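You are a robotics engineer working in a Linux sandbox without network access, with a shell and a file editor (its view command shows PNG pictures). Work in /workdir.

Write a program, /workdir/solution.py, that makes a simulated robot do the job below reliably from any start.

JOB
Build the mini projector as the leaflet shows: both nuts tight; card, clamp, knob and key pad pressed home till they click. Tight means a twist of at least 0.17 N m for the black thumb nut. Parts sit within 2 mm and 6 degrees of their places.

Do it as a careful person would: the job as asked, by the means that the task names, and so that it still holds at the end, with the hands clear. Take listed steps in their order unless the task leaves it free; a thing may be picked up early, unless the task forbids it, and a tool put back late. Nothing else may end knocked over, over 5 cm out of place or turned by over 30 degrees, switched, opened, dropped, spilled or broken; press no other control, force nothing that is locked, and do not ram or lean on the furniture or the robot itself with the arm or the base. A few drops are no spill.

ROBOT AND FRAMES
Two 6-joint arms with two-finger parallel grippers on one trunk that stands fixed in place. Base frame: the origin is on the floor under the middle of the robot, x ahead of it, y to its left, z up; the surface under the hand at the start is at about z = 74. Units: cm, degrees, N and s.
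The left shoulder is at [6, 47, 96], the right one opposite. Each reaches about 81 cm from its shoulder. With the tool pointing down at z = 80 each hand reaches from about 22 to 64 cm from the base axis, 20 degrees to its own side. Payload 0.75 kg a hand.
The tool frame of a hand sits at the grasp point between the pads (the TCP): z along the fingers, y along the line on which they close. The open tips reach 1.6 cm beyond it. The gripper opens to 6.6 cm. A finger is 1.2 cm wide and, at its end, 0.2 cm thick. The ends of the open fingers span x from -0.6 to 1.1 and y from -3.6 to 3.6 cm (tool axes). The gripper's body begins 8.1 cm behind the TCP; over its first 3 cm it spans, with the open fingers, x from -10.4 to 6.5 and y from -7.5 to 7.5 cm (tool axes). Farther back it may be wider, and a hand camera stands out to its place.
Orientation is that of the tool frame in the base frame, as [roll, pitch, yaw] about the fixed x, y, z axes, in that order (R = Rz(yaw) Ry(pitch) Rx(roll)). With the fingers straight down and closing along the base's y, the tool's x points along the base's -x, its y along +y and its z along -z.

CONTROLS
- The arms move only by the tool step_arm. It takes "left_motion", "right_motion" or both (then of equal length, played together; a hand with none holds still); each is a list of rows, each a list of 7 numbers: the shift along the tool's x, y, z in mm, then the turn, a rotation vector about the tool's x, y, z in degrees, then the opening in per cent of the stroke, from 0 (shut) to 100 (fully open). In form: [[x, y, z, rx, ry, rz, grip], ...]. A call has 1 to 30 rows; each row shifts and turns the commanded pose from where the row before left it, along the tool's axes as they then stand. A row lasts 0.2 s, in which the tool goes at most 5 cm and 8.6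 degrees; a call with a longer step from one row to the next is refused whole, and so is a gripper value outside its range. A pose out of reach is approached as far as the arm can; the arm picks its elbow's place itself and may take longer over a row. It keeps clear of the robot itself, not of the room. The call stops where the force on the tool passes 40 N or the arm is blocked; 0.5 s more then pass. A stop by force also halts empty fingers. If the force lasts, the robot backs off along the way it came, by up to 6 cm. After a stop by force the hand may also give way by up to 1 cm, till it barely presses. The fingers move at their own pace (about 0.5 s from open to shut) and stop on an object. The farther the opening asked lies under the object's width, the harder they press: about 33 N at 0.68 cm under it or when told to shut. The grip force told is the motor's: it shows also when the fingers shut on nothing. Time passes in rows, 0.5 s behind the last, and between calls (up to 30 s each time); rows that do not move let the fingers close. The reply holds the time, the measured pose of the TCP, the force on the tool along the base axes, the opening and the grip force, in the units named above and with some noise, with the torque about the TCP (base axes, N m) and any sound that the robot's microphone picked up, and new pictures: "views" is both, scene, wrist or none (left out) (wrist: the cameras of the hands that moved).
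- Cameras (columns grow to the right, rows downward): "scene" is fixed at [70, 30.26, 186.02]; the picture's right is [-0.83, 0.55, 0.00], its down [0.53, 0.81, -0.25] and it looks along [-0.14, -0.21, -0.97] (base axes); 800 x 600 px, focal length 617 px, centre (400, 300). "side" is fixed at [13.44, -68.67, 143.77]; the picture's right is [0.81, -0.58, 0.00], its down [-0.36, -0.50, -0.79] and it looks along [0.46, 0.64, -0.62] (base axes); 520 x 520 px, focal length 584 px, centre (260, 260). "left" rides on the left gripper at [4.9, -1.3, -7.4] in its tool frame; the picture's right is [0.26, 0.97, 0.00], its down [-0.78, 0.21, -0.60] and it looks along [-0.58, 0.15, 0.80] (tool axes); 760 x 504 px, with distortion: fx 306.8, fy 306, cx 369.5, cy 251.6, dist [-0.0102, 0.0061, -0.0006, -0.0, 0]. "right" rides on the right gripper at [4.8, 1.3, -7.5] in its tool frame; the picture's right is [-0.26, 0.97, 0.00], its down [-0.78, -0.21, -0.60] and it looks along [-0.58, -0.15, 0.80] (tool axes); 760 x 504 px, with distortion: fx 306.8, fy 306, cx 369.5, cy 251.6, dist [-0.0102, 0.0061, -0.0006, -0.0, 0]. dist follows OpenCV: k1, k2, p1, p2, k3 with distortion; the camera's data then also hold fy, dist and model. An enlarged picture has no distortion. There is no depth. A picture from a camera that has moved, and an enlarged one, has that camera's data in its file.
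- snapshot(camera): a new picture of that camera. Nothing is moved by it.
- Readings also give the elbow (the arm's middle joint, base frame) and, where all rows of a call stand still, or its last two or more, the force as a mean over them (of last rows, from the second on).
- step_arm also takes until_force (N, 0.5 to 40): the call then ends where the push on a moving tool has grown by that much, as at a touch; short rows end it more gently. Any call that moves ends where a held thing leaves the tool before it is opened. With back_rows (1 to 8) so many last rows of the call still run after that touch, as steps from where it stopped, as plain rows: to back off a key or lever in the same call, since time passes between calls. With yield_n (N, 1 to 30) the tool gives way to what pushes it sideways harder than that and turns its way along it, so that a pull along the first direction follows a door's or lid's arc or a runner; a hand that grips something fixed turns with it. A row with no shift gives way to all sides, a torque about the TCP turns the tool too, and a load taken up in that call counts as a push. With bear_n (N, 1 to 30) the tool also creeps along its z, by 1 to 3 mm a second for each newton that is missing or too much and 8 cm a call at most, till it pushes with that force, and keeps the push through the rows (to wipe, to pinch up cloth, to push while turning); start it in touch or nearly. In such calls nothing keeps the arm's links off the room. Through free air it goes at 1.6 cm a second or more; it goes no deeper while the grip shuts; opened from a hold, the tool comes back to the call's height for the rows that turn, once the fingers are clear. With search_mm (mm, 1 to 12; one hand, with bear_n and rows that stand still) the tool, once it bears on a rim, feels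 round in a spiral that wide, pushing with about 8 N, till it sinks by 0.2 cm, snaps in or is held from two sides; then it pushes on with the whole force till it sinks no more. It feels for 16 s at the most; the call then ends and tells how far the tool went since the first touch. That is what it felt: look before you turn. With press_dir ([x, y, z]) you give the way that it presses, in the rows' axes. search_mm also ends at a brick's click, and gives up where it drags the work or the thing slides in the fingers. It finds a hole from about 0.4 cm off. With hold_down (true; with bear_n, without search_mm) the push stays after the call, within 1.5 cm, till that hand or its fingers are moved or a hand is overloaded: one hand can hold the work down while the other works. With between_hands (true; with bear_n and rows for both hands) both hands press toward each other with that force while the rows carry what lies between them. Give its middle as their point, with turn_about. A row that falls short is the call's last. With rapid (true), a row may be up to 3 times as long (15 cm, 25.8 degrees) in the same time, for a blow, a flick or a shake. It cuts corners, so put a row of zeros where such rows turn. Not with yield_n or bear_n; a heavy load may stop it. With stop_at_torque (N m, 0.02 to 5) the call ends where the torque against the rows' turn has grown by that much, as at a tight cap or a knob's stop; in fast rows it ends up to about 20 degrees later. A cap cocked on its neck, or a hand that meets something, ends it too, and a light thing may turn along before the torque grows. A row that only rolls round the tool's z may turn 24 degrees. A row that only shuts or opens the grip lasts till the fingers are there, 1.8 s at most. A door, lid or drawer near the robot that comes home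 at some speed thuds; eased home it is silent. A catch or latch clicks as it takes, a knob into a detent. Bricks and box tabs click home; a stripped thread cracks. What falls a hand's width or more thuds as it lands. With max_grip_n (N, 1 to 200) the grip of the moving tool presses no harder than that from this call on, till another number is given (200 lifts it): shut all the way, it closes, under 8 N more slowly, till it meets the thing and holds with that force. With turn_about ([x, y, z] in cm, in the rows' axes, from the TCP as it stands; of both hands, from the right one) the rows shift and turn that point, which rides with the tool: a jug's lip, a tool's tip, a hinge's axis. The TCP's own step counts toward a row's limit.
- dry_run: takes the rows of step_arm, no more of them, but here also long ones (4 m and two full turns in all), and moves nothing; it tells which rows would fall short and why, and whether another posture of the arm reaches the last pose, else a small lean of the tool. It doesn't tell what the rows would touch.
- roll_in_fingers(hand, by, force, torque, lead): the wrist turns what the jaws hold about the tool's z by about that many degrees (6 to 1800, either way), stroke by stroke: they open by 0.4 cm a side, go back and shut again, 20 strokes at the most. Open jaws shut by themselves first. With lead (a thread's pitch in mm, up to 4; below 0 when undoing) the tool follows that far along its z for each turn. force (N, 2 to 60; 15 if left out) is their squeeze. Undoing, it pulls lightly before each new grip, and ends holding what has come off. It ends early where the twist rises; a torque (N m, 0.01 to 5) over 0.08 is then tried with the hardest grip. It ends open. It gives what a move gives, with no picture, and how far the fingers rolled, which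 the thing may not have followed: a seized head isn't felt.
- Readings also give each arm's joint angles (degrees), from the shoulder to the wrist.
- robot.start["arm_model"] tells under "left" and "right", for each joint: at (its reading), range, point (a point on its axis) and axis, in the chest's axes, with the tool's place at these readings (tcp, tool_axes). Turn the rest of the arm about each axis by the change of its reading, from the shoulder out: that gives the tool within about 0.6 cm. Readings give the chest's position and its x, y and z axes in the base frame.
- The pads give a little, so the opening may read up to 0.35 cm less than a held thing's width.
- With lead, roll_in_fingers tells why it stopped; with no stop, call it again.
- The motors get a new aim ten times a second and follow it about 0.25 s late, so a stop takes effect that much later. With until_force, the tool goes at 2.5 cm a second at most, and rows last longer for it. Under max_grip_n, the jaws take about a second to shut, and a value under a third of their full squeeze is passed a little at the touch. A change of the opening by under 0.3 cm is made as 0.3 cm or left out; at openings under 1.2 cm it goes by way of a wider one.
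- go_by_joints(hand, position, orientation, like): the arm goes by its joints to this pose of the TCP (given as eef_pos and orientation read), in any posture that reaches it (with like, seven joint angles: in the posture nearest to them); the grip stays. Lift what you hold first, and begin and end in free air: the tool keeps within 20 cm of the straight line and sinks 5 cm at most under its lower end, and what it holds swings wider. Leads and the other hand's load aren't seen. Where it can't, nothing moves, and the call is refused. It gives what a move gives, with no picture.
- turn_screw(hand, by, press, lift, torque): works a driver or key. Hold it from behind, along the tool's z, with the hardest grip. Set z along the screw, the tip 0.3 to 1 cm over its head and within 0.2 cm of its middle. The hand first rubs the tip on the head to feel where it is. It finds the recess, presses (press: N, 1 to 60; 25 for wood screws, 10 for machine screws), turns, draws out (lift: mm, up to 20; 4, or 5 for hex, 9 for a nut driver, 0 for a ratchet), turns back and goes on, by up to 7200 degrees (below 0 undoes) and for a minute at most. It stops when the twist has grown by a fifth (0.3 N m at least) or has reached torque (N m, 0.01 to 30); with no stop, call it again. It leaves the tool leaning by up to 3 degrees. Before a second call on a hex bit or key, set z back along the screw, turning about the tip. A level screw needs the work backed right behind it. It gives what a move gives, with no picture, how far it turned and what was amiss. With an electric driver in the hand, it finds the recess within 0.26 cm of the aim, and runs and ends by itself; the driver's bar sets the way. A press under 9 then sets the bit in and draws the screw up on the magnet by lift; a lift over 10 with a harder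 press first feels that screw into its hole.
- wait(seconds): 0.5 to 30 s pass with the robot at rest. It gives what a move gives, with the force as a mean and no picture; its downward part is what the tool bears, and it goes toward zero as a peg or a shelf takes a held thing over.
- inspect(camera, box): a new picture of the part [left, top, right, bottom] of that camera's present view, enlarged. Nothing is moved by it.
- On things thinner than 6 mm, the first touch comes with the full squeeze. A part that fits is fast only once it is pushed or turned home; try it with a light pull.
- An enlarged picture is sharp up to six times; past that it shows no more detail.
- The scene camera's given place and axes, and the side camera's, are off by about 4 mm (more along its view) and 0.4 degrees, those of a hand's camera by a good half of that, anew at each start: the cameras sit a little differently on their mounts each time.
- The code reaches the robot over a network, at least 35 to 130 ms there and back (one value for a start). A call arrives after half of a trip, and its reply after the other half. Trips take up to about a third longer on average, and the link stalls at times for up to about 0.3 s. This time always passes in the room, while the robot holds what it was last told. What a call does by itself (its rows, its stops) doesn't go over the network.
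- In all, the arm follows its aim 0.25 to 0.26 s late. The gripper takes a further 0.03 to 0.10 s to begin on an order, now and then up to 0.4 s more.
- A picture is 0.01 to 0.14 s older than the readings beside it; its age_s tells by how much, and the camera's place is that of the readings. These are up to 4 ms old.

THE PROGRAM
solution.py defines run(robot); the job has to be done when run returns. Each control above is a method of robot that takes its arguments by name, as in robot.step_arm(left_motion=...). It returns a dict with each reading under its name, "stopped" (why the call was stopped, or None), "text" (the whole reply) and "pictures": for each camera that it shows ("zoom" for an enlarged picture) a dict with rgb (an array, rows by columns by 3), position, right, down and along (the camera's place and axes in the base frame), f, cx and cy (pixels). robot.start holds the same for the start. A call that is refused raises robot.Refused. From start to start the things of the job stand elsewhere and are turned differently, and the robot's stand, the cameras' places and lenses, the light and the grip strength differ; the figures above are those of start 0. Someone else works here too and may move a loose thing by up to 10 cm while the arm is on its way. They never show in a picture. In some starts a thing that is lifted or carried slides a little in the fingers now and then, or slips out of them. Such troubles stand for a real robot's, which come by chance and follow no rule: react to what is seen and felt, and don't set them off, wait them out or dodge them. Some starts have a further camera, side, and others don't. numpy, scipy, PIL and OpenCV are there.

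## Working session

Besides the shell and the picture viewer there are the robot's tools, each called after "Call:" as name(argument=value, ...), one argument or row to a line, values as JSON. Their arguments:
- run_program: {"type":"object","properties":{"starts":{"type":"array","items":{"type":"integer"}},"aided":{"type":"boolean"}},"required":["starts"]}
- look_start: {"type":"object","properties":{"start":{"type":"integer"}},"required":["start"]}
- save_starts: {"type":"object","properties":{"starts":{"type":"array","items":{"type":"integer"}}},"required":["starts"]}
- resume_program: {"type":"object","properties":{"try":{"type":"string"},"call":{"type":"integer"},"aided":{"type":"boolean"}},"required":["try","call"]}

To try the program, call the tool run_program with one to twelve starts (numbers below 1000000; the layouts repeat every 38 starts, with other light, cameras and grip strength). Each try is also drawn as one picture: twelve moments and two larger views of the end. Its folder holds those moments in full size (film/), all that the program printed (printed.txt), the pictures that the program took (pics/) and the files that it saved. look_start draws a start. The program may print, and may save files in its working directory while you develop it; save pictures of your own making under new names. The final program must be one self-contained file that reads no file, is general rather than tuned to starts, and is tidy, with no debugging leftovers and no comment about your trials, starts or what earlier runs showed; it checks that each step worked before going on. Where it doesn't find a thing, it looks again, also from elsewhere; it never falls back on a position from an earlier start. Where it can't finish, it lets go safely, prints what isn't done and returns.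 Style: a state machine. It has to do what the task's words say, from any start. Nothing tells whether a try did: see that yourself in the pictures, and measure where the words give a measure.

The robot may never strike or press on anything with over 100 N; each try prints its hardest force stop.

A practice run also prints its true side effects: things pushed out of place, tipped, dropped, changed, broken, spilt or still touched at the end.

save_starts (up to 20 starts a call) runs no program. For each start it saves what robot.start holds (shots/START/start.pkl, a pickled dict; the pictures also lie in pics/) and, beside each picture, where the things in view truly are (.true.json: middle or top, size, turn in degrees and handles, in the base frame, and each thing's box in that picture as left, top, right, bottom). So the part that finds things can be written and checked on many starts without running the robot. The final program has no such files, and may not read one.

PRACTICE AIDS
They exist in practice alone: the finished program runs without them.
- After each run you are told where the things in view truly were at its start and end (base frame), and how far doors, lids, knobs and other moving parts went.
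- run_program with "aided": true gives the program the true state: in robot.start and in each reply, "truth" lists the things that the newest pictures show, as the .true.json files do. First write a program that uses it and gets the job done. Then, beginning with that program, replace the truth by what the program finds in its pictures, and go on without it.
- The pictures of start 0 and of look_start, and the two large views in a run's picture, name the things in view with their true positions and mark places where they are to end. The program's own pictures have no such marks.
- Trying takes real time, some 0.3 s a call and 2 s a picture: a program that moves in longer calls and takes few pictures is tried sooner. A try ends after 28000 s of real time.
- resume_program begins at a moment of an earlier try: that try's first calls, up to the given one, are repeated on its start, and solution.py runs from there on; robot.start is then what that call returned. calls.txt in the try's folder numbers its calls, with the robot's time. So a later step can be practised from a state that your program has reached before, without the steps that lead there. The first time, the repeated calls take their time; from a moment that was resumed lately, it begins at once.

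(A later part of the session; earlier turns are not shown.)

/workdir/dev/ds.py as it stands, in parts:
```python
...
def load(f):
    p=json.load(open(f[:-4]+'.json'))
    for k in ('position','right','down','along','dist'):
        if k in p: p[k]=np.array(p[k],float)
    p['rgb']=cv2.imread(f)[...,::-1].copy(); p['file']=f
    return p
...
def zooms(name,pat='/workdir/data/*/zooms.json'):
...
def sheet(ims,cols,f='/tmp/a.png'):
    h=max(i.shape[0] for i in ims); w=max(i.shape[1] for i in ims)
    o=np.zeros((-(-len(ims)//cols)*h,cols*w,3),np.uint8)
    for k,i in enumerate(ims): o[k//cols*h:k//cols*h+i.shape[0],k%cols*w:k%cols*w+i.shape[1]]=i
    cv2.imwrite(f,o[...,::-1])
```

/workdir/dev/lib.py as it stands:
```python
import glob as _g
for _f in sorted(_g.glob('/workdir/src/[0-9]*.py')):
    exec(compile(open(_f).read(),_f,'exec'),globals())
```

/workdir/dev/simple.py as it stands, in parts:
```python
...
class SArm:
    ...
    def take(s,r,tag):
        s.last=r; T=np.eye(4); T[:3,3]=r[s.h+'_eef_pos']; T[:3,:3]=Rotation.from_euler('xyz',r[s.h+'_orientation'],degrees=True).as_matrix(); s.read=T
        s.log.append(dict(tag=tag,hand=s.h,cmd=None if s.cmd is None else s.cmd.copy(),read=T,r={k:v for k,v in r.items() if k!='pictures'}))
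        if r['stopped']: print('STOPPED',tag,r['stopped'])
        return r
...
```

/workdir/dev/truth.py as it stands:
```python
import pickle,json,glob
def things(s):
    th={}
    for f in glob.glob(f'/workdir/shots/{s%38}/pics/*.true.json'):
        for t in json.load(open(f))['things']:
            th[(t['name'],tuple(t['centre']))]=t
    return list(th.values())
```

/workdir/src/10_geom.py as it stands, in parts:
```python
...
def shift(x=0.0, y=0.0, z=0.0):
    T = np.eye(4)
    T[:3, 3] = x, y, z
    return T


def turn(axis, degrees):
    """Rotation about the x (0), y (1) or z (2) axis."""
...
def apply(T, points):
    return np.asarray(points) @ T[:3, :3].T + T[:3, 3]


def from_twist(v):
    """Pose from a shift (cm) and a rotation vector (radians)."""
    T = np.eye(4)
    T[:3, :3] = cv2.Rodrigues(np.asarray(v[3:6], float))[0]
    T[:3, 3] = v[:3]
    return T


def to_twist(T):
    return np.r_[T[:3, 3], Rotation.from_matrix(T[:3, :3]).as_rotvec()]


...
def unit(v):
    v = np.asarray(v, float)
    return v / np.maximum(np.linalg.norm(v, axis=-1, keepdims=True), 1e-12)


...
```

View /tmp/a.png

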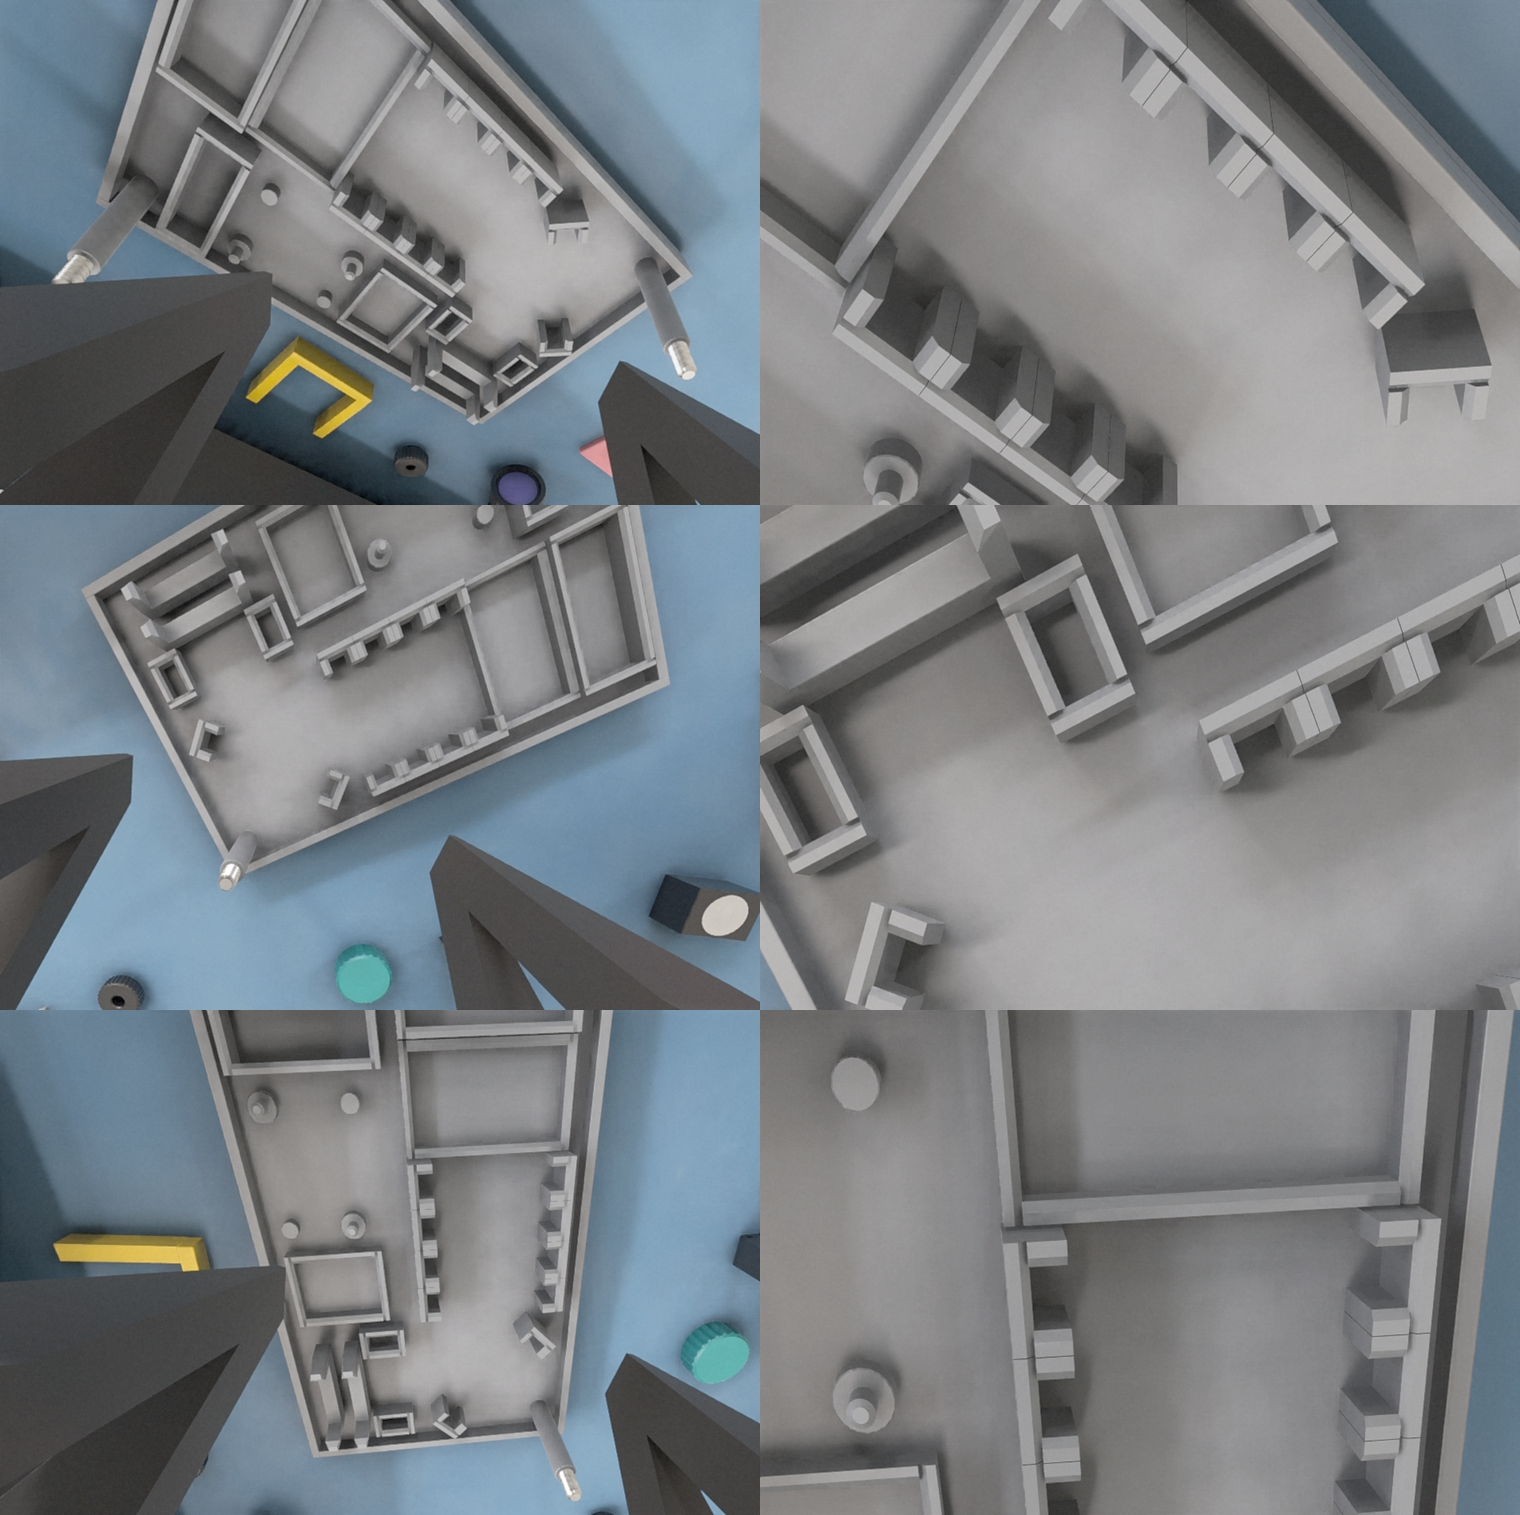

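```bash
cd /workdir && cat > src/20_shape.py <<'EOF'


# ---------------------------------------------------------------- solid models

class Solid:
    """A convex body of one colour. A ghost hides what is behind it but offers no edges."""

    def __init__(self, points, colour, ghost=False):
        self.points = np.asarray(points, float)
        self.colour = np.asarray(colour, float)
        self.ghost = ghost

    def moved(self, T):
        return Solid(apply(T, self.points), self.colour, self.ghost)


def box(x, y, z, colour, ghost=False):
    """A box from its extents: each a (low, high) pair or a half width."""
    spans = [s if np.ndim(s) else (-s, s) for s in (x, y, z)]
    return Solid(list(itertools.product(*spans)), colour, ghost)


def lathe(profile, colour, x=0.0, y=0.0, sides=20, ghost=False):
    """An upright round body from (radius, height) pairs."""
    angles = (np.arange(sides) + 0.5) * 2 * math.pi / sides
    grow = 2 / (1 + math.cos(math.pi / sides))
    return Solid([(x + r * grow * math.cos(a), y + r * grow * math.sin(a), z) for r, z in profile for a in angles],
                 colour, ghost)


def disc(radius, z, colour, x=0.0, y=0.0, sides=20, ghost=False):
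    return lathe([(radius, z[0]), (radius, z[1])], colour, x, y, sides, ghost)


def wall(inner, thick, span, z, lead, colour):
    """A wall facing -x at x = inner, with its upper inner edge bevelled by lead = (width, depth)."""
    outline = [(inner, z[0]), (inner + thick, z[0]), (inner + thick, z[1]), (inner + lead[0], z[1]),
               (inner, z[1] - lead[1])]
    return Solid([(x, y, h) for x, h in outline for y in span], colour)


def pocket(T, half_x, half_y, thick, z, lead, colour):
    """Four bevelled walls round a rectangular seat."""
    ends = wall(half_y, thick, (-half_x - thick, half_x + thick), z, lead, colour)
    sides = wall(half_x, thick, (-half_y, half_y), z, lead, colour)
    return [(ends if angle % 180 else sides).moved(T @ turn(2, angle)) for angle in (0, 90, 180, 270)]


def hull_faces(points):
    """Face planes of a convex hull, and its edges as (vertex, vertex, face, face)."""
    hull = ConvexHull(points)
    _, first, face_of = np.unique(np.round(hull.equations * 2e3), axis=0, return_index=True, return_inverse=True)
    face_of = face_of.ravel()
    edges = []
    for k, (corners, others) in enumerate(zip(hull.simplices, hull.neighbors)):
        for j, other in enumerate(others):
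            if other > k and face_of[other] != face_of[k]:
                edges.append((corners[j - 1], corners[j - 2], face_of[k], face_of[other]))
    return hull.equations[first], np.array(edges)


class Shape:
    """Convex solids joined into one rigid model, with points sampled along its edges."""

    def __init__(self, solids, spacing=0.12):
        self.solids = solids
        planes, colours, edges, self.face_start, self.vertex_start = [], [], [], [0], [0]
        for solid in solids:
            faces, links = hull_faces(solid.points)
            if not solid.ghost:
                edges.append(links + np.repeat([self.vertex_start[-1], self.face_start[-1]], 2))
            planes.append(faces)
            colours.append(np.tile(solid.colour, (len(faces), 1)))
            self.face_start.append(self.face_start[-1] + len(faces))
            self.vertex_start.append(self.vertex_start[-1] + len(solid.points))
        self.planes, self.colours = np.vstack(planes), np.vstack(colours)
        self.vertices = np.vstack([s.points for s in solids])
        self.low, self.high = self.vertices.min(0), self.vertices.max(0)
        self.centre = (self.low + self.high) / 2
        self.radius = float(np.linalg.norm(self.vertices - self.centre, axis=1).max())
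        edges = np.vstack(edges) if edges else np.zeros((0, 4), int)
        lengths = np.linalg.norm(self.vertices[edges[:, 1]] - self.vertices[edges[:, 0]], axis=1)
        counts = np.round(lengths / spacing).astype(int)
        self.links = np.repeat(edges, counts, axis=0)
        self.along = np.concatenate([(np.arange(n) + 0.5) / n for n in counts] + [[]])[:, None]
        a, b = self.vertices[self.links[:, 0]], self.vertices[self.links[:, 1]]
        self.samples, self.tangents = a + self.along * (b - a), unit(b - a)
        self.normals = self.planes[self.links[:, 2:], :3]
        self.smooth = (self.normals[:, 0] * self.normals[:, 1]).sum(1) > 0.88
EOF
cat > src/40_vision.py <<'EOF'


# ---------------------------------------------------------------- pictures and model fitting

class View:
    """A distortion-free picture with the camera's pose (x right, y down, z ahead)."""

    def __init__(self, picture, pose=None):
        self.rgb = np.ascontiguousarray(picture["rgb"][..., :3])
        self.f = float(picture["f"])
        self.centre = np.array([picture["cx"], picture["cy"]], float) - 0.5
        self.size = np.array(self.rgb.shape[1::-1])
        self.pose = camera_pose(picture) if pose is None else pose
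        self.levels = {}

    def pixels(self, local):
        return local[..., :2] / np.maximum(local[..., 2:], 0.05) * self.f + self.centre

    def project(self, points):
        return self.pixels(apply(inv(self.pose), points))

    def inside(self, uv, margin=2):
        return ((uv >= margin) & (uv <= self.size - 1 - margin)).all(-1)

    def on_plane(self, uv, z):
        """Where the rays of these pixels meet a level plane."""
        uv = np.asarray(uv, float)
        rays = np.concatenate([(uv - self.centre) / self.f, np.ones(uv.shape[:-1] + (1,))], -1) @ self.pose[:3, :3].T
        return self.pose[:3, 3] + rays * ((z - self.pose[2, 3]) / np.minimum(rays[..., 2:], -1e-3))

    def tones(self, blur):
        """The picture's log colours, smoothed by so many pixels."""
        blur = round(blur * 2) / 2
        if blur not in self.levels:
            self.levels[blur] = tone(cv2.GaussianBlur(self.rgb.astype(np.float32), (0, 0), blur))
        return self.levels[blur]

    def lookup(self, uv, blur):
        flat = uv.reshape(len(uv), -1, 2).astype(np.float32)
        found = cv2.remap(self.tones(blur), flat, None, cv2.INTER_LINEAR, borderMode=cv2.BORDER_REPLICATE)
        return found.reshape(uv.shape[:-1] + (3,))


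def camera_pose(picture):
    u, _, v = np.linalg.svd(np.array([picture["right"], picture["down"], picture["along"]], float).T)
    T = shift(*picture["position"])
    T[:3, :3] = u @ v
    return T


TONE_AXES = np.array([[0.45, 0.45, 0.45], [0.9, 0.0, -0.9], [-0.55, 1.1, -0.55]], np.float32)


def tone(rgb):
    """Lightness and two colour opponents, on a log scale so that light and colour cast are offsets."""
    logs = np.log(np.asarray(rgb, np.float32) + 10)
    return cv2.transform(logs, TONE_AXES) if logs.ndim == 3 else logs @ TONE_AXES.T


def cast(view, items, uv):
    """What the pixels would show of the (shape, pose) items: item index or -1, face, depth, colour."""
    rays = np.c_[(uv - view.centre) / view.f, np.ones(len(uv))].astype(np.float32)
    depth, owner, face = np.full(len(uv), np.inf, np.float32), np.full(len(uv), -1), np.zeros(len(uv), int)
    if not len(uv):
        return owner, face, depth, np.zeros((0, 3))
    u, v = np.ascontiguousarray(uv.T)
    to_camera = inv(view.pose)
    for k, (shape, pose) in enumerate(items):
        T = to_camera @ pose
        local = apply(T, shape.vertices)
        corners, starts = view.pixels(local), shape.vertex_start[:-1]
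        lows, highs = np.minimum.reduceat(corners, starts), np.maximum.reduceat(corners, starts)
        seen = (np.maximum.reduceat(local[:, 2], starts) > 0.1) & (lows < uv.max(0)).all(1) & (highs > uv.min(0)).all(1)
        normals = (shape.planes[:, :3] @ T[:3, :3].T).astype(np.float32)
        outside = (shape.planes[:, 3] - normals @ T[:3, 3]).astype(np.float32)
        for s in np.flatnonzero(seen):
            index = np.flatnonzero((u >= lows[s, 0]) & (u <= highs[s, 0]) & (v >= lows[s, 1]) & (v <= highs[s, 1]))
            if not len(index):
                continue
            a, b = shape.face_start[s], shape.face_start[s + 1]
            slope = normals[a:b] @ rays[index].T
            reach = -outside[a:b, None] / np.where(slope == 0, 1e-9, slope)
            entry = np.where(slope < 0, reach, -np.inf)
            near = entry.max(0)
            hit = (near < np.where(slope < 0, np.inf, reach).min(0)) & (near > 0) & (near < depth[index] - 1e-3)
            index = index[hit]
            depth[index], owner[index], face[index] = near[hit], k, a + entry[:, hit].argmax(0)
    colour = np.tile(np.array(CLOTH, float), (len(uv), 1))
    for k, (shape, pose) in enumerate(items):
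        faces = face[owner == k]
        colour[owner == k] = shape.colours[faces] * (0.68 + 0.32 * shape.planes[faces, :3] @ pose[2, :3])[:, None]
    return owner, face, depth, colour


class Outline:
    """The edges of a posed shape that a view should show, with the colour step expected across each."""

    def __init__(self, view, shape, pose, others, limit, side=1.3, only=None):
        T = inv(view.pose) @ pose
        facing = ((inv(T)[:3, 3] - shape.samples)[:, None] * shape.normals).sum(2) > 0
        local = apply(T, shape.samples)
        uv = view.pixels(local)
        wanted = np.where(shape.smooth, facing[:, 0] != facing[:, 1], facing.any(1))
        if only is not None:
            wanted &= only(shape.samples)
        index = np.flatnonzero(wanted & (local[:, 2] > 1) & view.inside(uv, 3))
        index = index[thin(len(index), 3 * limit)]
        local, uv = local[index], uv[index]
        run = view.pixels(local + 0.01 * shape.tangents[index] @ T[:3, :3].T) - uv
        normal = unit(run[:, ::-1] * [1, -1])
        owner, face, _, colour = cast(view, [(shape, pose)] + others, np.vstack([uv - side * normal, uv + side * normal]))
        own = (owner == 0) & (face[:, None] == np.tile(shape.links[index, 2:], (2, 1))).any(1)
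        tones = tone(colour).reshape(2, -1, 3)
        step = tones[1] - tones[0]
        strength = np.linalg.norm(step, axis=1)
        lengthwise = np.linalg.norm(run, axis=1) * local[:, 2] / view.f > 0.002
        keep = np.flatnonzero(own.reshape(2, -1).any(0) & (strength > 0.1) & lengthwise)
        keep = keep[thin(len(keep), limit)]
        self.view, self.index, self.uv, self.normal = view, index[keep], uv[keep], normal[keep]
        self.step, self.strength = unit(step[keep]).astype(np.float32), strength[keep]
        self.weight = np.clip(self.strength / 0.4, 0.3, 1.5)
        self.scale = view.f / local[keep, 2]
        axes = view.pose[:3, :3].T
        slide = (axes[None, :2] - (local[keep, :2] / local[keep, 2:])[:, :, None] * axes[2]) * self.scale[:, None, None]
        lever = (shape.samples[self.index] - shape.centre) @ pose[:3, :3].T
        self.motion = np.concatenate([slide, np.cross(lever[:, None], slide)], 2)

    def response(self, uv, blur):
        """How well the picture shows each edge at its places uv (edges x places x 2), from 0 to 1."""
        reach = self.normal[:, None] * (0.5 + blur)
        seen = self.view.lookup(uv + reach, blur) - self.view.lookup(uv - reach, blur)
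        agree = np.maximum(np.einsum("nkc,nc->nk", seen, self.step), 0)
        agree *= agree ** 2 / (np.einsum("nkc,nkc->nk", seen, seen) + 1e-6)
        return agree ** 2 / (agree ** 2 + (0.03 + 0.2 * self.strength[:, None]) ** 2), agree


def thin(count, limit):
    return np.arange(count) if count <= limit else np.sort(np.random.default_rng(0).choice(count, limit, False))


def nudged(shape, pose, delta):
    """The pose shifted, and turned about the shape's centre, in the frame's own axes."""
    centre = apply(pose, shape.centre)
    return shift(*centre) @ from_twist(delta) @ shift(*-centre) @ pose


def offset(shape, start, pose):
    centre = apply(start, shape.centre)
    return to_twist(shift(*-centre) @ pose @ inv(start) @ shift(*centre))


def spread(move, rise, tilt, spin):
    """Covariance of a pose from its deviations: level and upright in cm, tilt and spin in degrees."""
    return np.diag(np.square([move, move, rise, tilt * DEG, tilt * DEG, spin * DEG]))


def rough_poses(view, shape, pose, cov, others, count, only=None):
    """The few best alignments found by an annealed search through the prior."""
    edges = Outline(view, shape, pose, others, 160, only=only)
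    if len(edges.uv) < 8:
        return []
    root = np.linalg.cholesky(cov)
    motion = (edges.motion @ root).astype(np.float32)
    cells = 20
    cell = max(1.0, 3.0 * np.sqrt((motion ** 2).sum(2)).max(1).mean() / cells)
    grid = np.stack(np.meshgrid(*[np.arange(-cells, cells + 1)] * 2), -1).reshape(-1, 2).astype(np.float32) * cell
    places = edges.uv[:, None].astype(np.float32) + grid
    width = 2 * cells + 1
    patch = (edges.response(places, max(1.0, 0.5 * cell))[0] * (edges.weight / edges.weight.sum())[:, None])
    patch = patch.reshape(-1, width).astype(np.float32)
    wide = cv2.blur(cv2.dilate(patch, np.ones((3, 3), np.uint8)), (3, 3))
    base = (np.arange(len(motion)) * width * width).astype(np.int32)
    steps_u, steps_v = motion[:, 0].T / cell, motion[:, 1].T / cell

    def rate(trials, table):
        u = np.clip(trials @ steps_u + (cells + 0.5), 0, width - 1).astype(np.int32)
        v = np.clip(trials @ steps_v + (cells + 0.5), 0, width - 1).astype(np.int32)
        return table.ravel().take(base + v * width + u).sum(1) - 0.004 * (trials ** 2).sum(1)

    rng = np.random.default_rng(1)
    metric = np.einsum("nia,nib->ab", motion, motion) / len(motion) / cell ** 2
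    trials = (rng.standard_normal((2500, 6)) * 1.25).astype(np.float32)
    trials[0] = 0
    for size, table, kept in ((None, wide, 40), (1.5, wide, 16), (0.9, patch, 8), (0.5, patch, count)):
        if size:
            jitter = np.linalg.cholesky(np.linalg.inv(metric / size ** 2 + 4 * np.eye(6)))
            copies = np.repeat(trials, 1000 // len(trials), 0)
            trials = np.vstack([trials, copies + rng.standard_normal(copies.shape) @ jitter.T]).astype(np.float32)
        scores = rate(trials, table)
        best = []
        while len(best) < kept and scores.max() > -1:
            best.append((scores.max(), trials[scores.argmax()]))
            apart = trials - best[-1][1]
            scores[((apart @ metric) * apart).sum(1) < 9] = -1
        trials = np.array([t for _, t in best])
    return [nudged(shape, pose, root @ t) for score, t in best if score > 0.72 * best[0][0]]


class Fit:
    """A fitted pose, its covariance, the share of expected edges that were found, and their number."""

    def __init__(self, pose, cov=None, quality=0.0, count=0, surprise=0.0):
        self.pose, self.cov, self.quality, self.count, self.surprise = pose, cov, quality, count, surprise
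        self.merit = quality * count / (count + 10) - 0.002 * surprise


def edge_matches(edges, reach):
    """Candidate places along each edge's normal and how strongly the picture supports them."""
    pitch = max(0.5, reach / 12)
    steps = np.arange(-reach, reach + 0.01, pitch)
    level, raw = edges.response(edges.uv[:, None] + steps[None, :, None] * edges.normal[:, None], max(1.0, pitch))
    before, middle, after = raw[:, :-2], raw[:, 1:-1], raw[:, 2:]
    peak = (middle >= before) & (middle > after)
    fine = 0.5 * (before - after) / np.minimum(before - 2 * middle + after, -1e-6)
    return steps[1:-1] + pitch * np.where(peak, fine, 0), level[:, 1:-1] * peak


def refine(views, shape, pose, start, cov, others, reaches, limit=400, only=None):
    """Robust least squares on the edges, with the prior (start, cov)."""
    prior = np.linalg.inv(cov)
    for reach in reaches:
        outlines = [o for o in (Outline(v, shape, pose, others, limit, only=only) for v in views) if len(o.uv)]
        if sum(len(o.uv) for o in outlines) < 8:
            return Fit(pose)
        places, support = map(np.vstack, zip(*[edge_matches(o, reach) for o in outlines]))
        rows = np.vstack([np.einsum("ni,nia->na", o.normal, o.motion) for o in outlines])
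        weight = np.concatenate([o.weight for o in outlines])
        slack = 0.7 + 0.008 * np.concatenate([o.scale for o in outlines])
        drift, delta = offset(shape, start, pose), np.zeros(6)
        for width in np.geomspace(max(reach / 2.5, 1.0), max(reach / 8, 0.5), 7):
            sigma = np.maximum(width, slack)
            error = places - (rows @ delta)[:, None]
            odds = support * np.exp(-0.5 * (error / sigma[:, None]) ** 2)
            total = odds.sum(1)
            w = weight * total / (total + 0.15) / sigma ** 2 * min(1.0, 100 / len(rows))
            info = (rows.T * w) @ rows + prior
            pull = (odds * error).sum(1) / (total + 1e-9)
            delta = delta + np.linalg.solve(info, rows.T @ (w * pull) - prior @ (drift + delta))
        pose = nudged(shape, pose, delta)
    drift = offset(shape, start, pose)
    quality = float((weight * odds.max(1)).sum() / weight.sum())
    return Fit(pose, np.linalg.inv(info), quality, len(rows), float(drift @ prior @ drift))


def fit(views, shape, start, cov, others=(), riders=(), count=3, only=None):
    """Aligns a shape with the views. Others stay where they are; riders move with the shape."""
    def context(pose):
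        return list(others) + [(s, pose @ T) for s, T in riders]

    rough = rough_poses(views[0], shape, start, cov, context(start), count, only)
    tried = [refine(views[:1], shape, T, start, cov, context(T), (9,), 200, only) for T in rough]
    if not tried:
        return Fit(start)
    best = max(tried, key=lambda f: f.merit)
    return refine(views, shape, best.pose, start, cov, context(best.pose), (6, 3.5), only=only)
EOF
cat > src/30_parts.py <<'EOF'
CLOTH = (70, 105, 135)
EOF
cat > dev/dbg.py <<'EOF'
from lib import *
from ds import *
import pickle,time
np.set_printoptions(precision=3,suppress=True,linewidth=200)
def gam(im,g=0.65): return (255*(im/255.)**g).astype(np.uint8)
def ortho(v,T,xr,yr,z,res=0.015,grid=1.0):
    xs=np.arange(xr[0],xr[1],res); ys=np.arange(yr[1],yr[0],-res)
    G=np.stack(list(np.meshgrid(xs,ys))+[np.full((len(ys),len(xs)),z)],-1)
    im=gam(cv2.remap(v.rgb,v.project(apply(T,G)).astype(np.float32),None,cv2.INTER_CUBIC))
    for x in np.arange(np.ceil(xr[0]),xr[1],grid):
        for y in np.arange(np.ceil(yr[0]),yr[1],grid):
            cv2.circle(im,(int(round((x-xr[0])/res)),int(round((yr[1]-y)/res))),1,(255,0,0) if x and y else (255,255,0),-1)
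        cv2.putText(im,'%g'%x,(int((x-xr[0])/res)-6,12),0,0.4,(255,255,0))
    for y in np.arange(np.ceil(yr[0]),yr[1],grid): cv2.putText(im,'%g'%y,(2,int((yr[1]-y)/res)+4),0,0.4,(255,255,0))
    return im
def render(v,items,step=2):
    uv=np.stack(np.meshgrid(np.arange(0,v.size[0],step),np.arange(0,v.size[1],step)),-1).astype(float)
    return cast(v,items,uv.reshape(-1,2))[3].reshape(uv.shape[:2]+(3,)).clip(0,255).astype(np.uint8)
def overlay(v,shape,pose,others=(),im=None,col=(255,0,0),limit=3000):
    im=gam(v.rgb) if im is None else im
    o=Outline(v,shape,pose,list(others),limit)
    for u in o.uv: cv2.circle(im,(int(round(u[0])),int(round(u[1]))),0,col,-1) if limit>1000 else cv2.circle(im,(int(round(u[0])),int(round(u[1]))),1,col,-1)
    return im
def cropv(im,v,P,r,n=330):
    u,w=v.project(P); s=v.f*r/np.linalg.norm(P-v.pose[:3,3])
    return cv2.warpAffine(im,np.array([[2*s/n,0,u-s],[0,2*s/n,w-s]]),(n,n),flags=cv2.WARP_INVERSE_MAP|cv2.INTER_LINEAR)
def tpose(t): return shift(t['centre'][0],t['centre'][1],t['foot_top_z'][0] if 'foot_top_z' in t else 74)@turn(2,t['yaw'])
EOF
cd dev; python3 -c "
from dbg import *
rim=Shape([box(9.5,6.2,(0,1.0),(100,100,100))])
ims=[]
for s,cam,f,t in zooms('chassis'):
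    if cam!='scene': continue
    v=View(load(f)); t0=time.time(); F=fit([v],rim,tpose(t),spread(0.8,0.8,0.3,1)); print(s,F.quality,offset(rim,tpose(t),F.pose),time.time()-t0, inv(F.pose)@v.pose[:,3])
    if s in (22,): ims.append(ortho(v,F.pose,(-10.2,10.2),(-7,7),1.0,0.0125))
sheet(ims,1)
"
```

```text
0 0.33472128059925427 [-0.797 -0.191 -0.599  0.004  0.006 -0.009] 0.07411456108093262 [-19.872  27.528 112.71    1.   ]
12 0.2150647590845595 [ 0.863  0.614  1.204  0.002 -0.007 -0.011] 0.03828287124633789 [-13.785  -0.275 111.728   1.   ]
21 0.37264651759120876 [-0.228  0.718  1.348  0.005  0.008  0.003] 0.04034161567687988 [-31.807 -16.123 109.017   1.   ]
22 0.3055546112395734 [-0.451 -1.211  2.065 -0.004 -0.005  0.004] 0.04413628578186035 [  8.504 -14.776 107.411   1.   ]
3 0.34060662997285157 [-0.216 -0.469  2.067 -0.001 -0.002 -0.003] 0.03482985496520996 [ 24.538  -5.435 105.33    1.   ]
9 0.3750972279558684 [ 0.008 -0.711  2.011 -0.005  0.004  0.004] 0.04007673263549805 [ 20.292 -16.78  103.216   1.   ]
```

View /tmp/a.png

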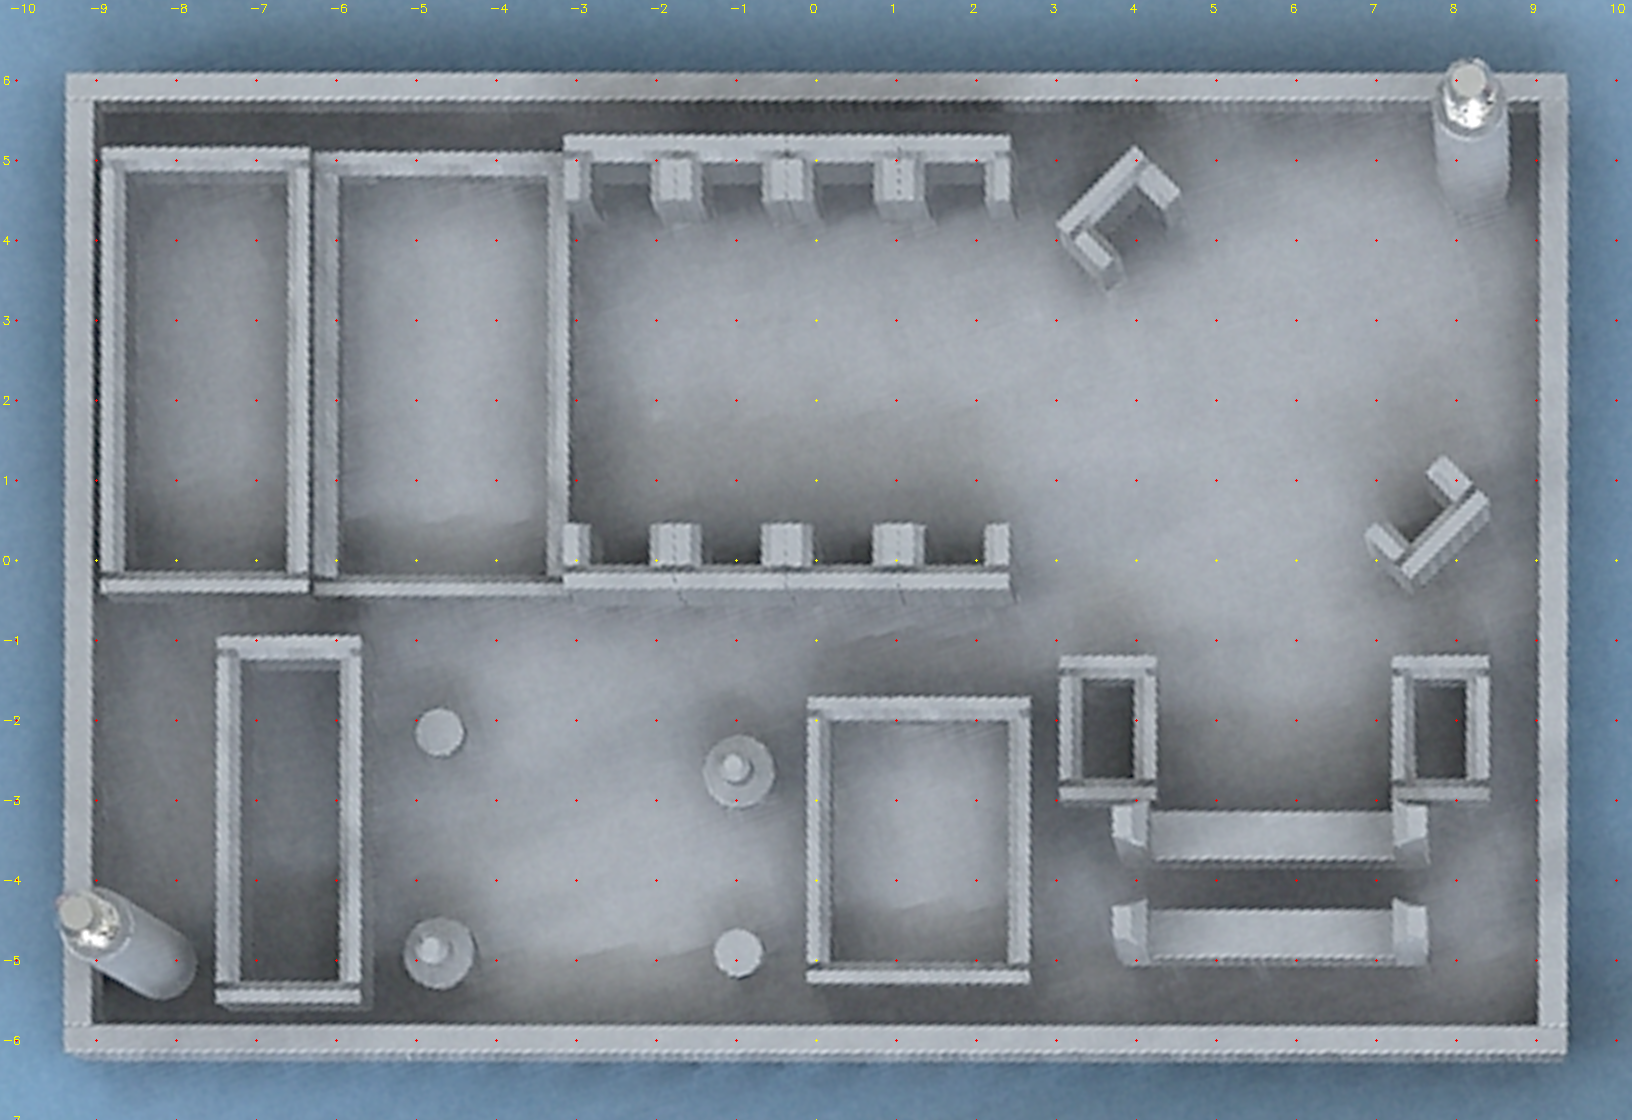

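```bash
cd /workdir/dev && cat > ba.py <<'EOF'
from dbg import *
def ba(build,P,obs,reaches=(8,6,4,4,3),sig=0.3,fixed=(),limit=900,spacing=0.12,verbose=True):
    """obs: list of dict(view,pose,start,cov,others)"""
    keys=[k for k in P if k not in fixed]; P0=dict(P); P=dict(P)
    for reach in reaches:
        sh=Shape(build(P),spacing)
        dV=np.stack([(np.vstack([s.points for s in build({**P,k:P[k]+1e-4})])-sh.vertices)/1e-4 for k in keys],-1)
        D=[]
        for o in obs:
            e=Outline(o['view'],sh,o['pose'],o.get('others',[]),limit)
            if len(e.uv)<8: continue
            pl,su=edge_matches(e,reach)
            rows=np.einsum('ni,nia->na',e.normal,e.motion)
            L=sh.links[e.index]; a=sh.along[e.index][:,:,None]
            dS=dV[L[:,0]]*(1-a)+dV[L[:,1]]*a
            Jp=np.einsum('nc,nck->nk',rows[:,:3]@o['pose'][:3,:3],dS)
            D.append([o,e,pl,su,rows,Jp,np.zeros(6),offset(sh,o['start'],o['pose']),np.linalg.inv(o['cov'])])
        dp=np.zeros(len(keys)); cur=np.array([P[k]-P0[k] for k in keys])
        for width in np.geomspace(max(reach/2.5,1),max(reach/8,0.6),8):
            H=np.eye(len(keys))/sig**2; g=-(cur+dp)/sig**2; back=[]
            for d in D:
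                o,e,pl,su,rows,Jp,dl,dr,pr=d
                s=np.maximum(width,0.6+0.006*e.scale)
                err=pl-(rows@dl+Jp@dp)[:,None]; odds=su*np.exp(-0.5*(err/s[:,None])**2); tot=odds.sum(1)
                w=e.weight*tot/(tot+0.15)/s**2*0.3; pull=(odds*err).sum(1)/(tot+1e-9)
                A=np.linalg.inv((rows.T*w)@rows+pr); B=(rows.T*w)@Jp; b=rows.T@(w*pull)-pr@(dr+dl)
                H+=(Jp.T*w)@Jp-B.T@A@B; g+=Jp.T@(w*pull)-B.T@A@b; back.append((A,B,b)); o['q']=(e.weight*odds.max(1)).sum()/e.weight.sum()
            st=np.linalg.solve(H,g); dp+=st
            for d,(A,B,b) in zip(D,back): d[6]=d[6]+A@(b-B@st)
        for k,x in zip(keys,dp): P[k]+=x
        for d in D: d[0]['pose']=nudged(sh,d[0]['pose'],d[6])
    sd=np.sqrt(np.diag(np.linalg.inv(H)))
    if verbose:
        print('q',np.array([d[0]['q'] for d in D]).round(2))
        print(', '.join('%s=%.3f%s'%(k,P[k],'?' if s>0.02 else '') for k,s in zip(keys,sd)))
    return P
EOF
cat > m_chassis.py <<'EOF'
from ba import *
G=(105,105,108); FL=(88,88,90)
P=dict(floor=0.4,rimz=1.0,rimt=0.35,t=0.25,lw=0.1,ld=0.12,lampx=-7.7,ay=2.4,lampz=1.2,lamphx=1.06,hy=2.56,funx=-4.72,funz=0.9,funhx=1.36,
 s0=-2.47,pitch=1.4,sh=0.4,st=0.3,sy=2.55,sbt=0.3,rib=2.0,sz=1.6,slw=0.1,sld=0.12,mx=5.78,my=2.4,mhy=2.85,mrib=2.3,mz=1.6,
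 cx=5.8,cdx=2.1,cy=-2.1,chx=0.35,chy=0.65,cz=1.3,sy1=-3.45,sy2=-4.7,sw=0.3,sdz=1.3,si=1.55,so=1.97,hz=2.4,hlw=0.15,hld=0.4,
 spx=1.3,spy=-3.55,sphx=1.15,sphy=1.55,spz=0.9,fx=-6.65,fy=-3.3,fhx=0.65,fhy=2.05,fz=1.4,
 bx0=-4.75,bx1=-0.97,by0=-4.95,by1=-2.65,by2=-2.15,bz=0.8,br=0.45,br2=0.3,pr=0.2,pz=1.3,pr2=0.13,px=8.3,py=5.0,por=0.45,poz=5.8,str=0.28,str2=0.2)
def build(p):
    g=type('p',(),p); f=g.floor; lead=(g.lw,g.ld); sl=(g.slw,g.sld)
    S=[box(9.5-g.rimt,6.2-g.rimt,(0,f),FL)]
    S+=[box(9.5,sorted((s*(6.2-g.rimt),s*6.2)),(0,g.rimz),G) for s in(1,-1)]+[box(sorted((s*(9.5-g.rimt),s*9.5)),6.2-g.rimt,(0,g.rimz),G) for s in(1,-1)]
    S+=pocket(shift(g.lampx,g.ay),g.lamphx,g.hy,g.t,(f,g.lampz),lead,G)+pocket(shift(g.funx,g.ay),g.funhx,g.hy,g.t,(f,g.funz),lead,G)
    def guide(T,xs,hy,rib,z):
        out=[]
        for a in (0,180):
            R=T@turn(2,a)
            out.append(wall(hy,g.sbt,(xs[0]-g.sh-g.st,xs[-1]+g.sh+g.st),(f,z),sl,G).moved(R@turn(2,90)))
            out+=[wall(g.sh,g.st,sorted((s*rib,s*hy)),(f,z),sl,G).moved(R@shift(x)@turn(2,90-90*s)) for x in xs for s in (1,-1)]
        return out
    S+=guide(shift(g.s0+1.5*g.pitch,g.ay),[(i-1.5)*g.pitch for i in range(4)],g.sy,g.rib,g.sz)
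    S+=guide(shift(g.mx,g.my)@turn(2,45),[0],g.mhy,g.mrib,g.mz)
    for s in (1,-1): S+=pocket(shift(g.cx+s*g.cdx,g.cy),g.chx,g.chy,g.t,(f,g.cz),lead,G)
    for y in (g.sy1,g.sy2):
        S.append(box(g.si,g.sw,(f,g.sdz),G).moved(shift(g.cx,y)))
        S+=[wall(g.si,g.so-g.si,(-g.sw,g.sw),(f,g.hz),(g.hlw,g.hld),G).moved(shift(g.cx,y)@turn(2,a)) for a in (0,180)]
    S+=pocket(shift(g.spx,g.spy),g.sphx,g.sphy,g.t,(f,g.spz),lead,G)+pocket(shift(g.fx,g.fy),g.fhx,g.fhy,g.t,(f,g.fz),lead,G)
    for x,y in ((g.bx0,g.by0),(g.bx1,g.by1)): S+=[disc(g.br,(f,g.bz),G,x,y,16),lathe([(g.pr,g.bz),(g.pr,g.pz-0.12),(g.pr2,g.pz)],G,x,y,10)]
    for x,y in ((g.bx0,g.by2),(g.bx1,g.by0)): S+=[disc(g.br2,(f,g.bz),G,x,y,14)]
    for s in (1,-1): S+=[disc(g.por,(f,g.poz),G,s*g.px,s*g.py,16),lathe([(g.str,g.poz),(g.str,6.95),(g.str2,7.1)],(170,170,165),s*g.px,s*g.py,14)]
    return S
if __name__=='__main__':
    sh=Shape(build(P)); obs=[]; t0=time.time()
    for s in (1,22,23):
        C=tpose([t for t in things(s) if 'chassis' in t['name']][0])
        fs=sorted(glob.glob(f'/workdir/data/cal_start{s}/pics/*zoom.png')); log=[l for l in pickle.load(open(f'/workdir/data/cal_start{s}/log.pkl','rb')) if l['tag']=='pic']
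        for i,(f,l) in enumerate(zip(fs,log)):
            if l['what']!='detail' or (s>1 and i%3): continue
            w=View(load(fs[i-1])); cov=spread(1,1,3,3)
            F=fit([w],sh,C,cov); F=fit([w],sh,F.pose,spread(.3,.3,1,1)); print(s,i,l['hand'],round(F.quality,2),offset(sh,C,F.pose)*[1,1,1,57,57,57])
            if F.quality>0.25:
                obs.append(dict(view=w,pose=F.pose,start=F.pose,cov=cov)); obs.append(dict(view=View(load(f)),pose=F.pose,start=F.pose,cov=spread(.1,.1,.3,.3)))
    print(time.time()-t0)
    P=ba(build,P,obs[::2],(7,5,4)); sh=Shape(build(P))
    for a,b in zip(obs[::2],obs[1::2]): b['pose']=b['start']=a['pose']
    P=ba(build,P,obs,(9,7,5,4,3)); sh=Shape(build(P),0.03)
    pickle.dump((P,[(o['view'].rgb is None,o['pose']) for o in obs]),open('/workdir/data/chassis_ba.pkl','wb'))
    sheet([overlay(o['view'],sh,o['pose']) for o in obs[:4]],2)
EOF
time python3 m_chassis.py
```

```text
1 2 left 0.36 [ 0.216  0.01   1.005  0.586 -1.377  0.315]
1 4 left 0.4 [-0.002 -0.305  1.027  0.031 -1.014  0.546]
1 6 left 0.37 [-0.102 -0.211  1.133 -0.51  -0.7    0.387]
1 8 left 0.42 [ 0.164 -0.307  1.037  0.019 -0.746  0.643]
1 10 left 0.38 [-0.113 -0.444  1.061 -0.478 -0.762  0.615]
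1 12 left 0.36 [-0.184 -0.47   1.197 -0.01  -1.366  0.468]
1 14 left 0.32 [-0.041 -0.279  0.848 -0.011 -3.797  0.618]
1 16 left 0.4 [ 0.106 -0.518  1.191 -0.209 -0.586  0.422]
1 18 left 0.38 [ 0.002 -0.677  1.127  0.142 -0.638  0.912]
1 20 left 0.4 [-0.014 -0.74   1.451 -1.261  0.199  0.664]
1 22 left 0.34 [-0.15  -0.412  1.242  0.078 -0.694  0.454]
1 24 left 0.45 [ 0.114 -0.725  1.019 -0.184 -0.411  0.752]
1 26 left 0.4 [-0.024 -0.318  1.004 -0.023 -1.367  0.488]
1 28 left 0.42 [-0.007 -0.346  0.998  0.308 -1.107  0.666]
1 30 left 0.41 [ 0.128 -0.357  1.091 -0.217 -0.63   0.616]
1 32 left 0.33 [-0.118 -0.43   1.117 -0.781 -0.283  0.262]
22 6 left 0.37 [-0.312 -0.088  0.579 -0.962  0.057  0.928]
22 12 left 0.31 [-0.118 -0.155  0.538  0.369  2.241  1.162]
22 18 left 0.39 [ 0.193 -0.147  0.576 -1.708  0.779  0.987]
22 24 left 0.51 [-0.058 -0.398  0.72  -0.556  1.046  1.302]
22 30 left 0.38 [-0.132 -0.125  0.794 -0.95   0.456  0.829]
22 54 right 0.43 [ 0.395  0.495  1.147 -0.134 -2.745  2.605]
22 60 right 0.26 [-0.738  0.876  0.914 -0.061 -2.747  2.887]
22 66 right 0.35 [ 0.619  0.654  1.213 -0.291 -2.431  2.532]
22 72 right 0.36 [-0.211  0.899  0.713 -0.515 -2.644  2.115]
22 78 right 0.35 [-0.03   0.98   0.873 -0.521 -3.533  2.055]
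22 84 right 0.31 [-0.196  0.787  0.891 -0.32  -2.899  2.385]
23 6 left 0.34 [-0.384  0.467  0.708  0.403  1.343 -0.111]
23 12 left 0.33 [-0.371  0.643  0.644  0.217  1.443 -0.101]
23 18 left 0.36 [-0.337  0.875  0.528  0.182  1.943  0.449]
23 24 left 0.31 [ 0.067  0.461  0.694  0.437  2.588 -0.23 ]
23 30 left 0.36 [-0.079  0.464  0.507  1.126  1.029 -0.331]
23 54 right 0.31 [ 0.359  0.09   0.168  0.816 -2.005  2.004]
23 60 right 0.34 [ 0.025  0.422  0.175  0.081 -1.415  1.746]
23 66 right 0.32 [ 0.03  -0.223  0.104  0.306 -1.999  1.802]
23 72 right 0.36 [-0.269  0.243  0.141 -0.078 -1.901  1.835]
23 78 right 0.3 [ 0.174 -0.195  0.055  0.251 -0.819  1.768]
23 84 right 0.35 [-0.326 -0.046  0.142 -0.154 -1.543  1.936]
6.241256952285767
q [0.51 0.47 0.54 0.55 0.49 0.46 0.42 0.58 0.56 0.51 0.45 0.58 0.49 0.52 0.54 0.52 0.45 0.43 0.55 0.55 0.39 0.52 0.37 0.49 0.44 0.46 0.44 0.47 0.51 0.5  0.49 0.4  0.46 0.43 0.44 0.42 0.42 0.46]
floor=0.589, rimz=1.391, rimt=0.410, t=0.286, lw=-0.017, ld=0.094, lampx=-7.652, ay=2.385, lampz=1.557, lamphx=1.016, hy=2.508, funx=-4.708, funz=1.270, funhx=1.314, s0=-2.375, pitch=1.392, sh=0.375, st=0.329, sy=2.504, sbt=0.335, rib=2.017, sz=2.204, slw=-0.015, sld=0.120, mx=5.775, my=2.381, mhy=2.800, mrib=2.320, mz=2.212, cx=5.769, cdx=2.084, cy=-2.083, chx=0.322, chy=0.621, cz=1.497, sy1=-3.458, sy2=-4.692, sw=0.310, sdz=1.673, si=1.523, so=1.922, hz=3.011, hlw=-0.008, hld=0.400?, spx=1.308, spy=-3.477, sphx=1.120, sphy=1.520, spz=1.290, fx=-6.554, fy=-3.278, fhx=0.625, fhy=2.016, fz=1.777, bx0=-4.760, bx1=-0.978, by0=-4.874, by1=-2.588, by2=-2.093, bz=1.074, br=0.453, br2=0.298, pr=0.200, pz=1.706?, pr2=0.200, px=8.268, py=4.939, por=0.413, poz=5.925?, str=0.219, str2=0.200?
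q [0.54 0.41 0.5  0.51 0.53 0.54 0.55 0.57 0.45 0.47 0.53 0.54 0.4  0.58 0.54 0.55 0.51 0.54 0.56 0.5  0.5  0.57 0.57 0.48 0.5  0.53 0.53 0.39 0.53 0.54 0.49 0.52 0.5  0.52 0.48 0.48 0.56 0.47 0.58
 0.58 0.47 0.53 0.57 0.52 0.39 0.52 0.49 0.53 0.49 0.43 0.47 0.51 0.48 0.53 0.45 0.62 0.52 0.63 0.52 0.51 0.49 0.57 0.4  0.52 0.48 0.52 0.46 0.45 0.41 0.52 0.42 0.5  0.41 0.49 0.47 0.48]
floor=0.532, rimz=1.357, rimt=0.377, t=0.274, lw=-0.014, ld=0.094?, lampx=-7.681, ay=2.402, lampz=1.477, lamphx=1.028, hy=2.525, funx=-4.728, funz=1.191, funhx=1.332, s0=-2.384, pitch=1.396, sh=0.380, st=0.318, sy=2.527, sbt=0.317, rib=2.030, sz=2.144, slw=0.003, sld=0.089, mx=5.791, my=2.400, mhy=2.823, mrib=2.329, mz=2.144, cx=5.788, cdx=2.093, cy=-2.088, chx=0.334, chy=0.632, cz=1.402, sy1=-3.466, sy2=-4.700, sw=0.301, sdz=1.636, si=1.531, so=1.927, hz=2.959, hlw=-0.007, hld=0.400?, spx=1.307, spy=-3.484, sphx=1.133, sphy=1.530, spz=1.201, fx=-6.580, fy=-3.286, fhx=0.633, fhy=2.031, fz=1.692, bx0=-4.777, bx1=-0.989, by0=-4.885, by1=-2.591, by2=-2.095, bz=1.004, br=0.448, br2=0.297, pr=0.198, pz=1.652, pr2=0.210, px=8.290, py=4.963, por=0.422, poz=5.733, str=0.293, str2=0.075
real	0m13.790s
user	0m21.753s
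sys	0m0.952s
```

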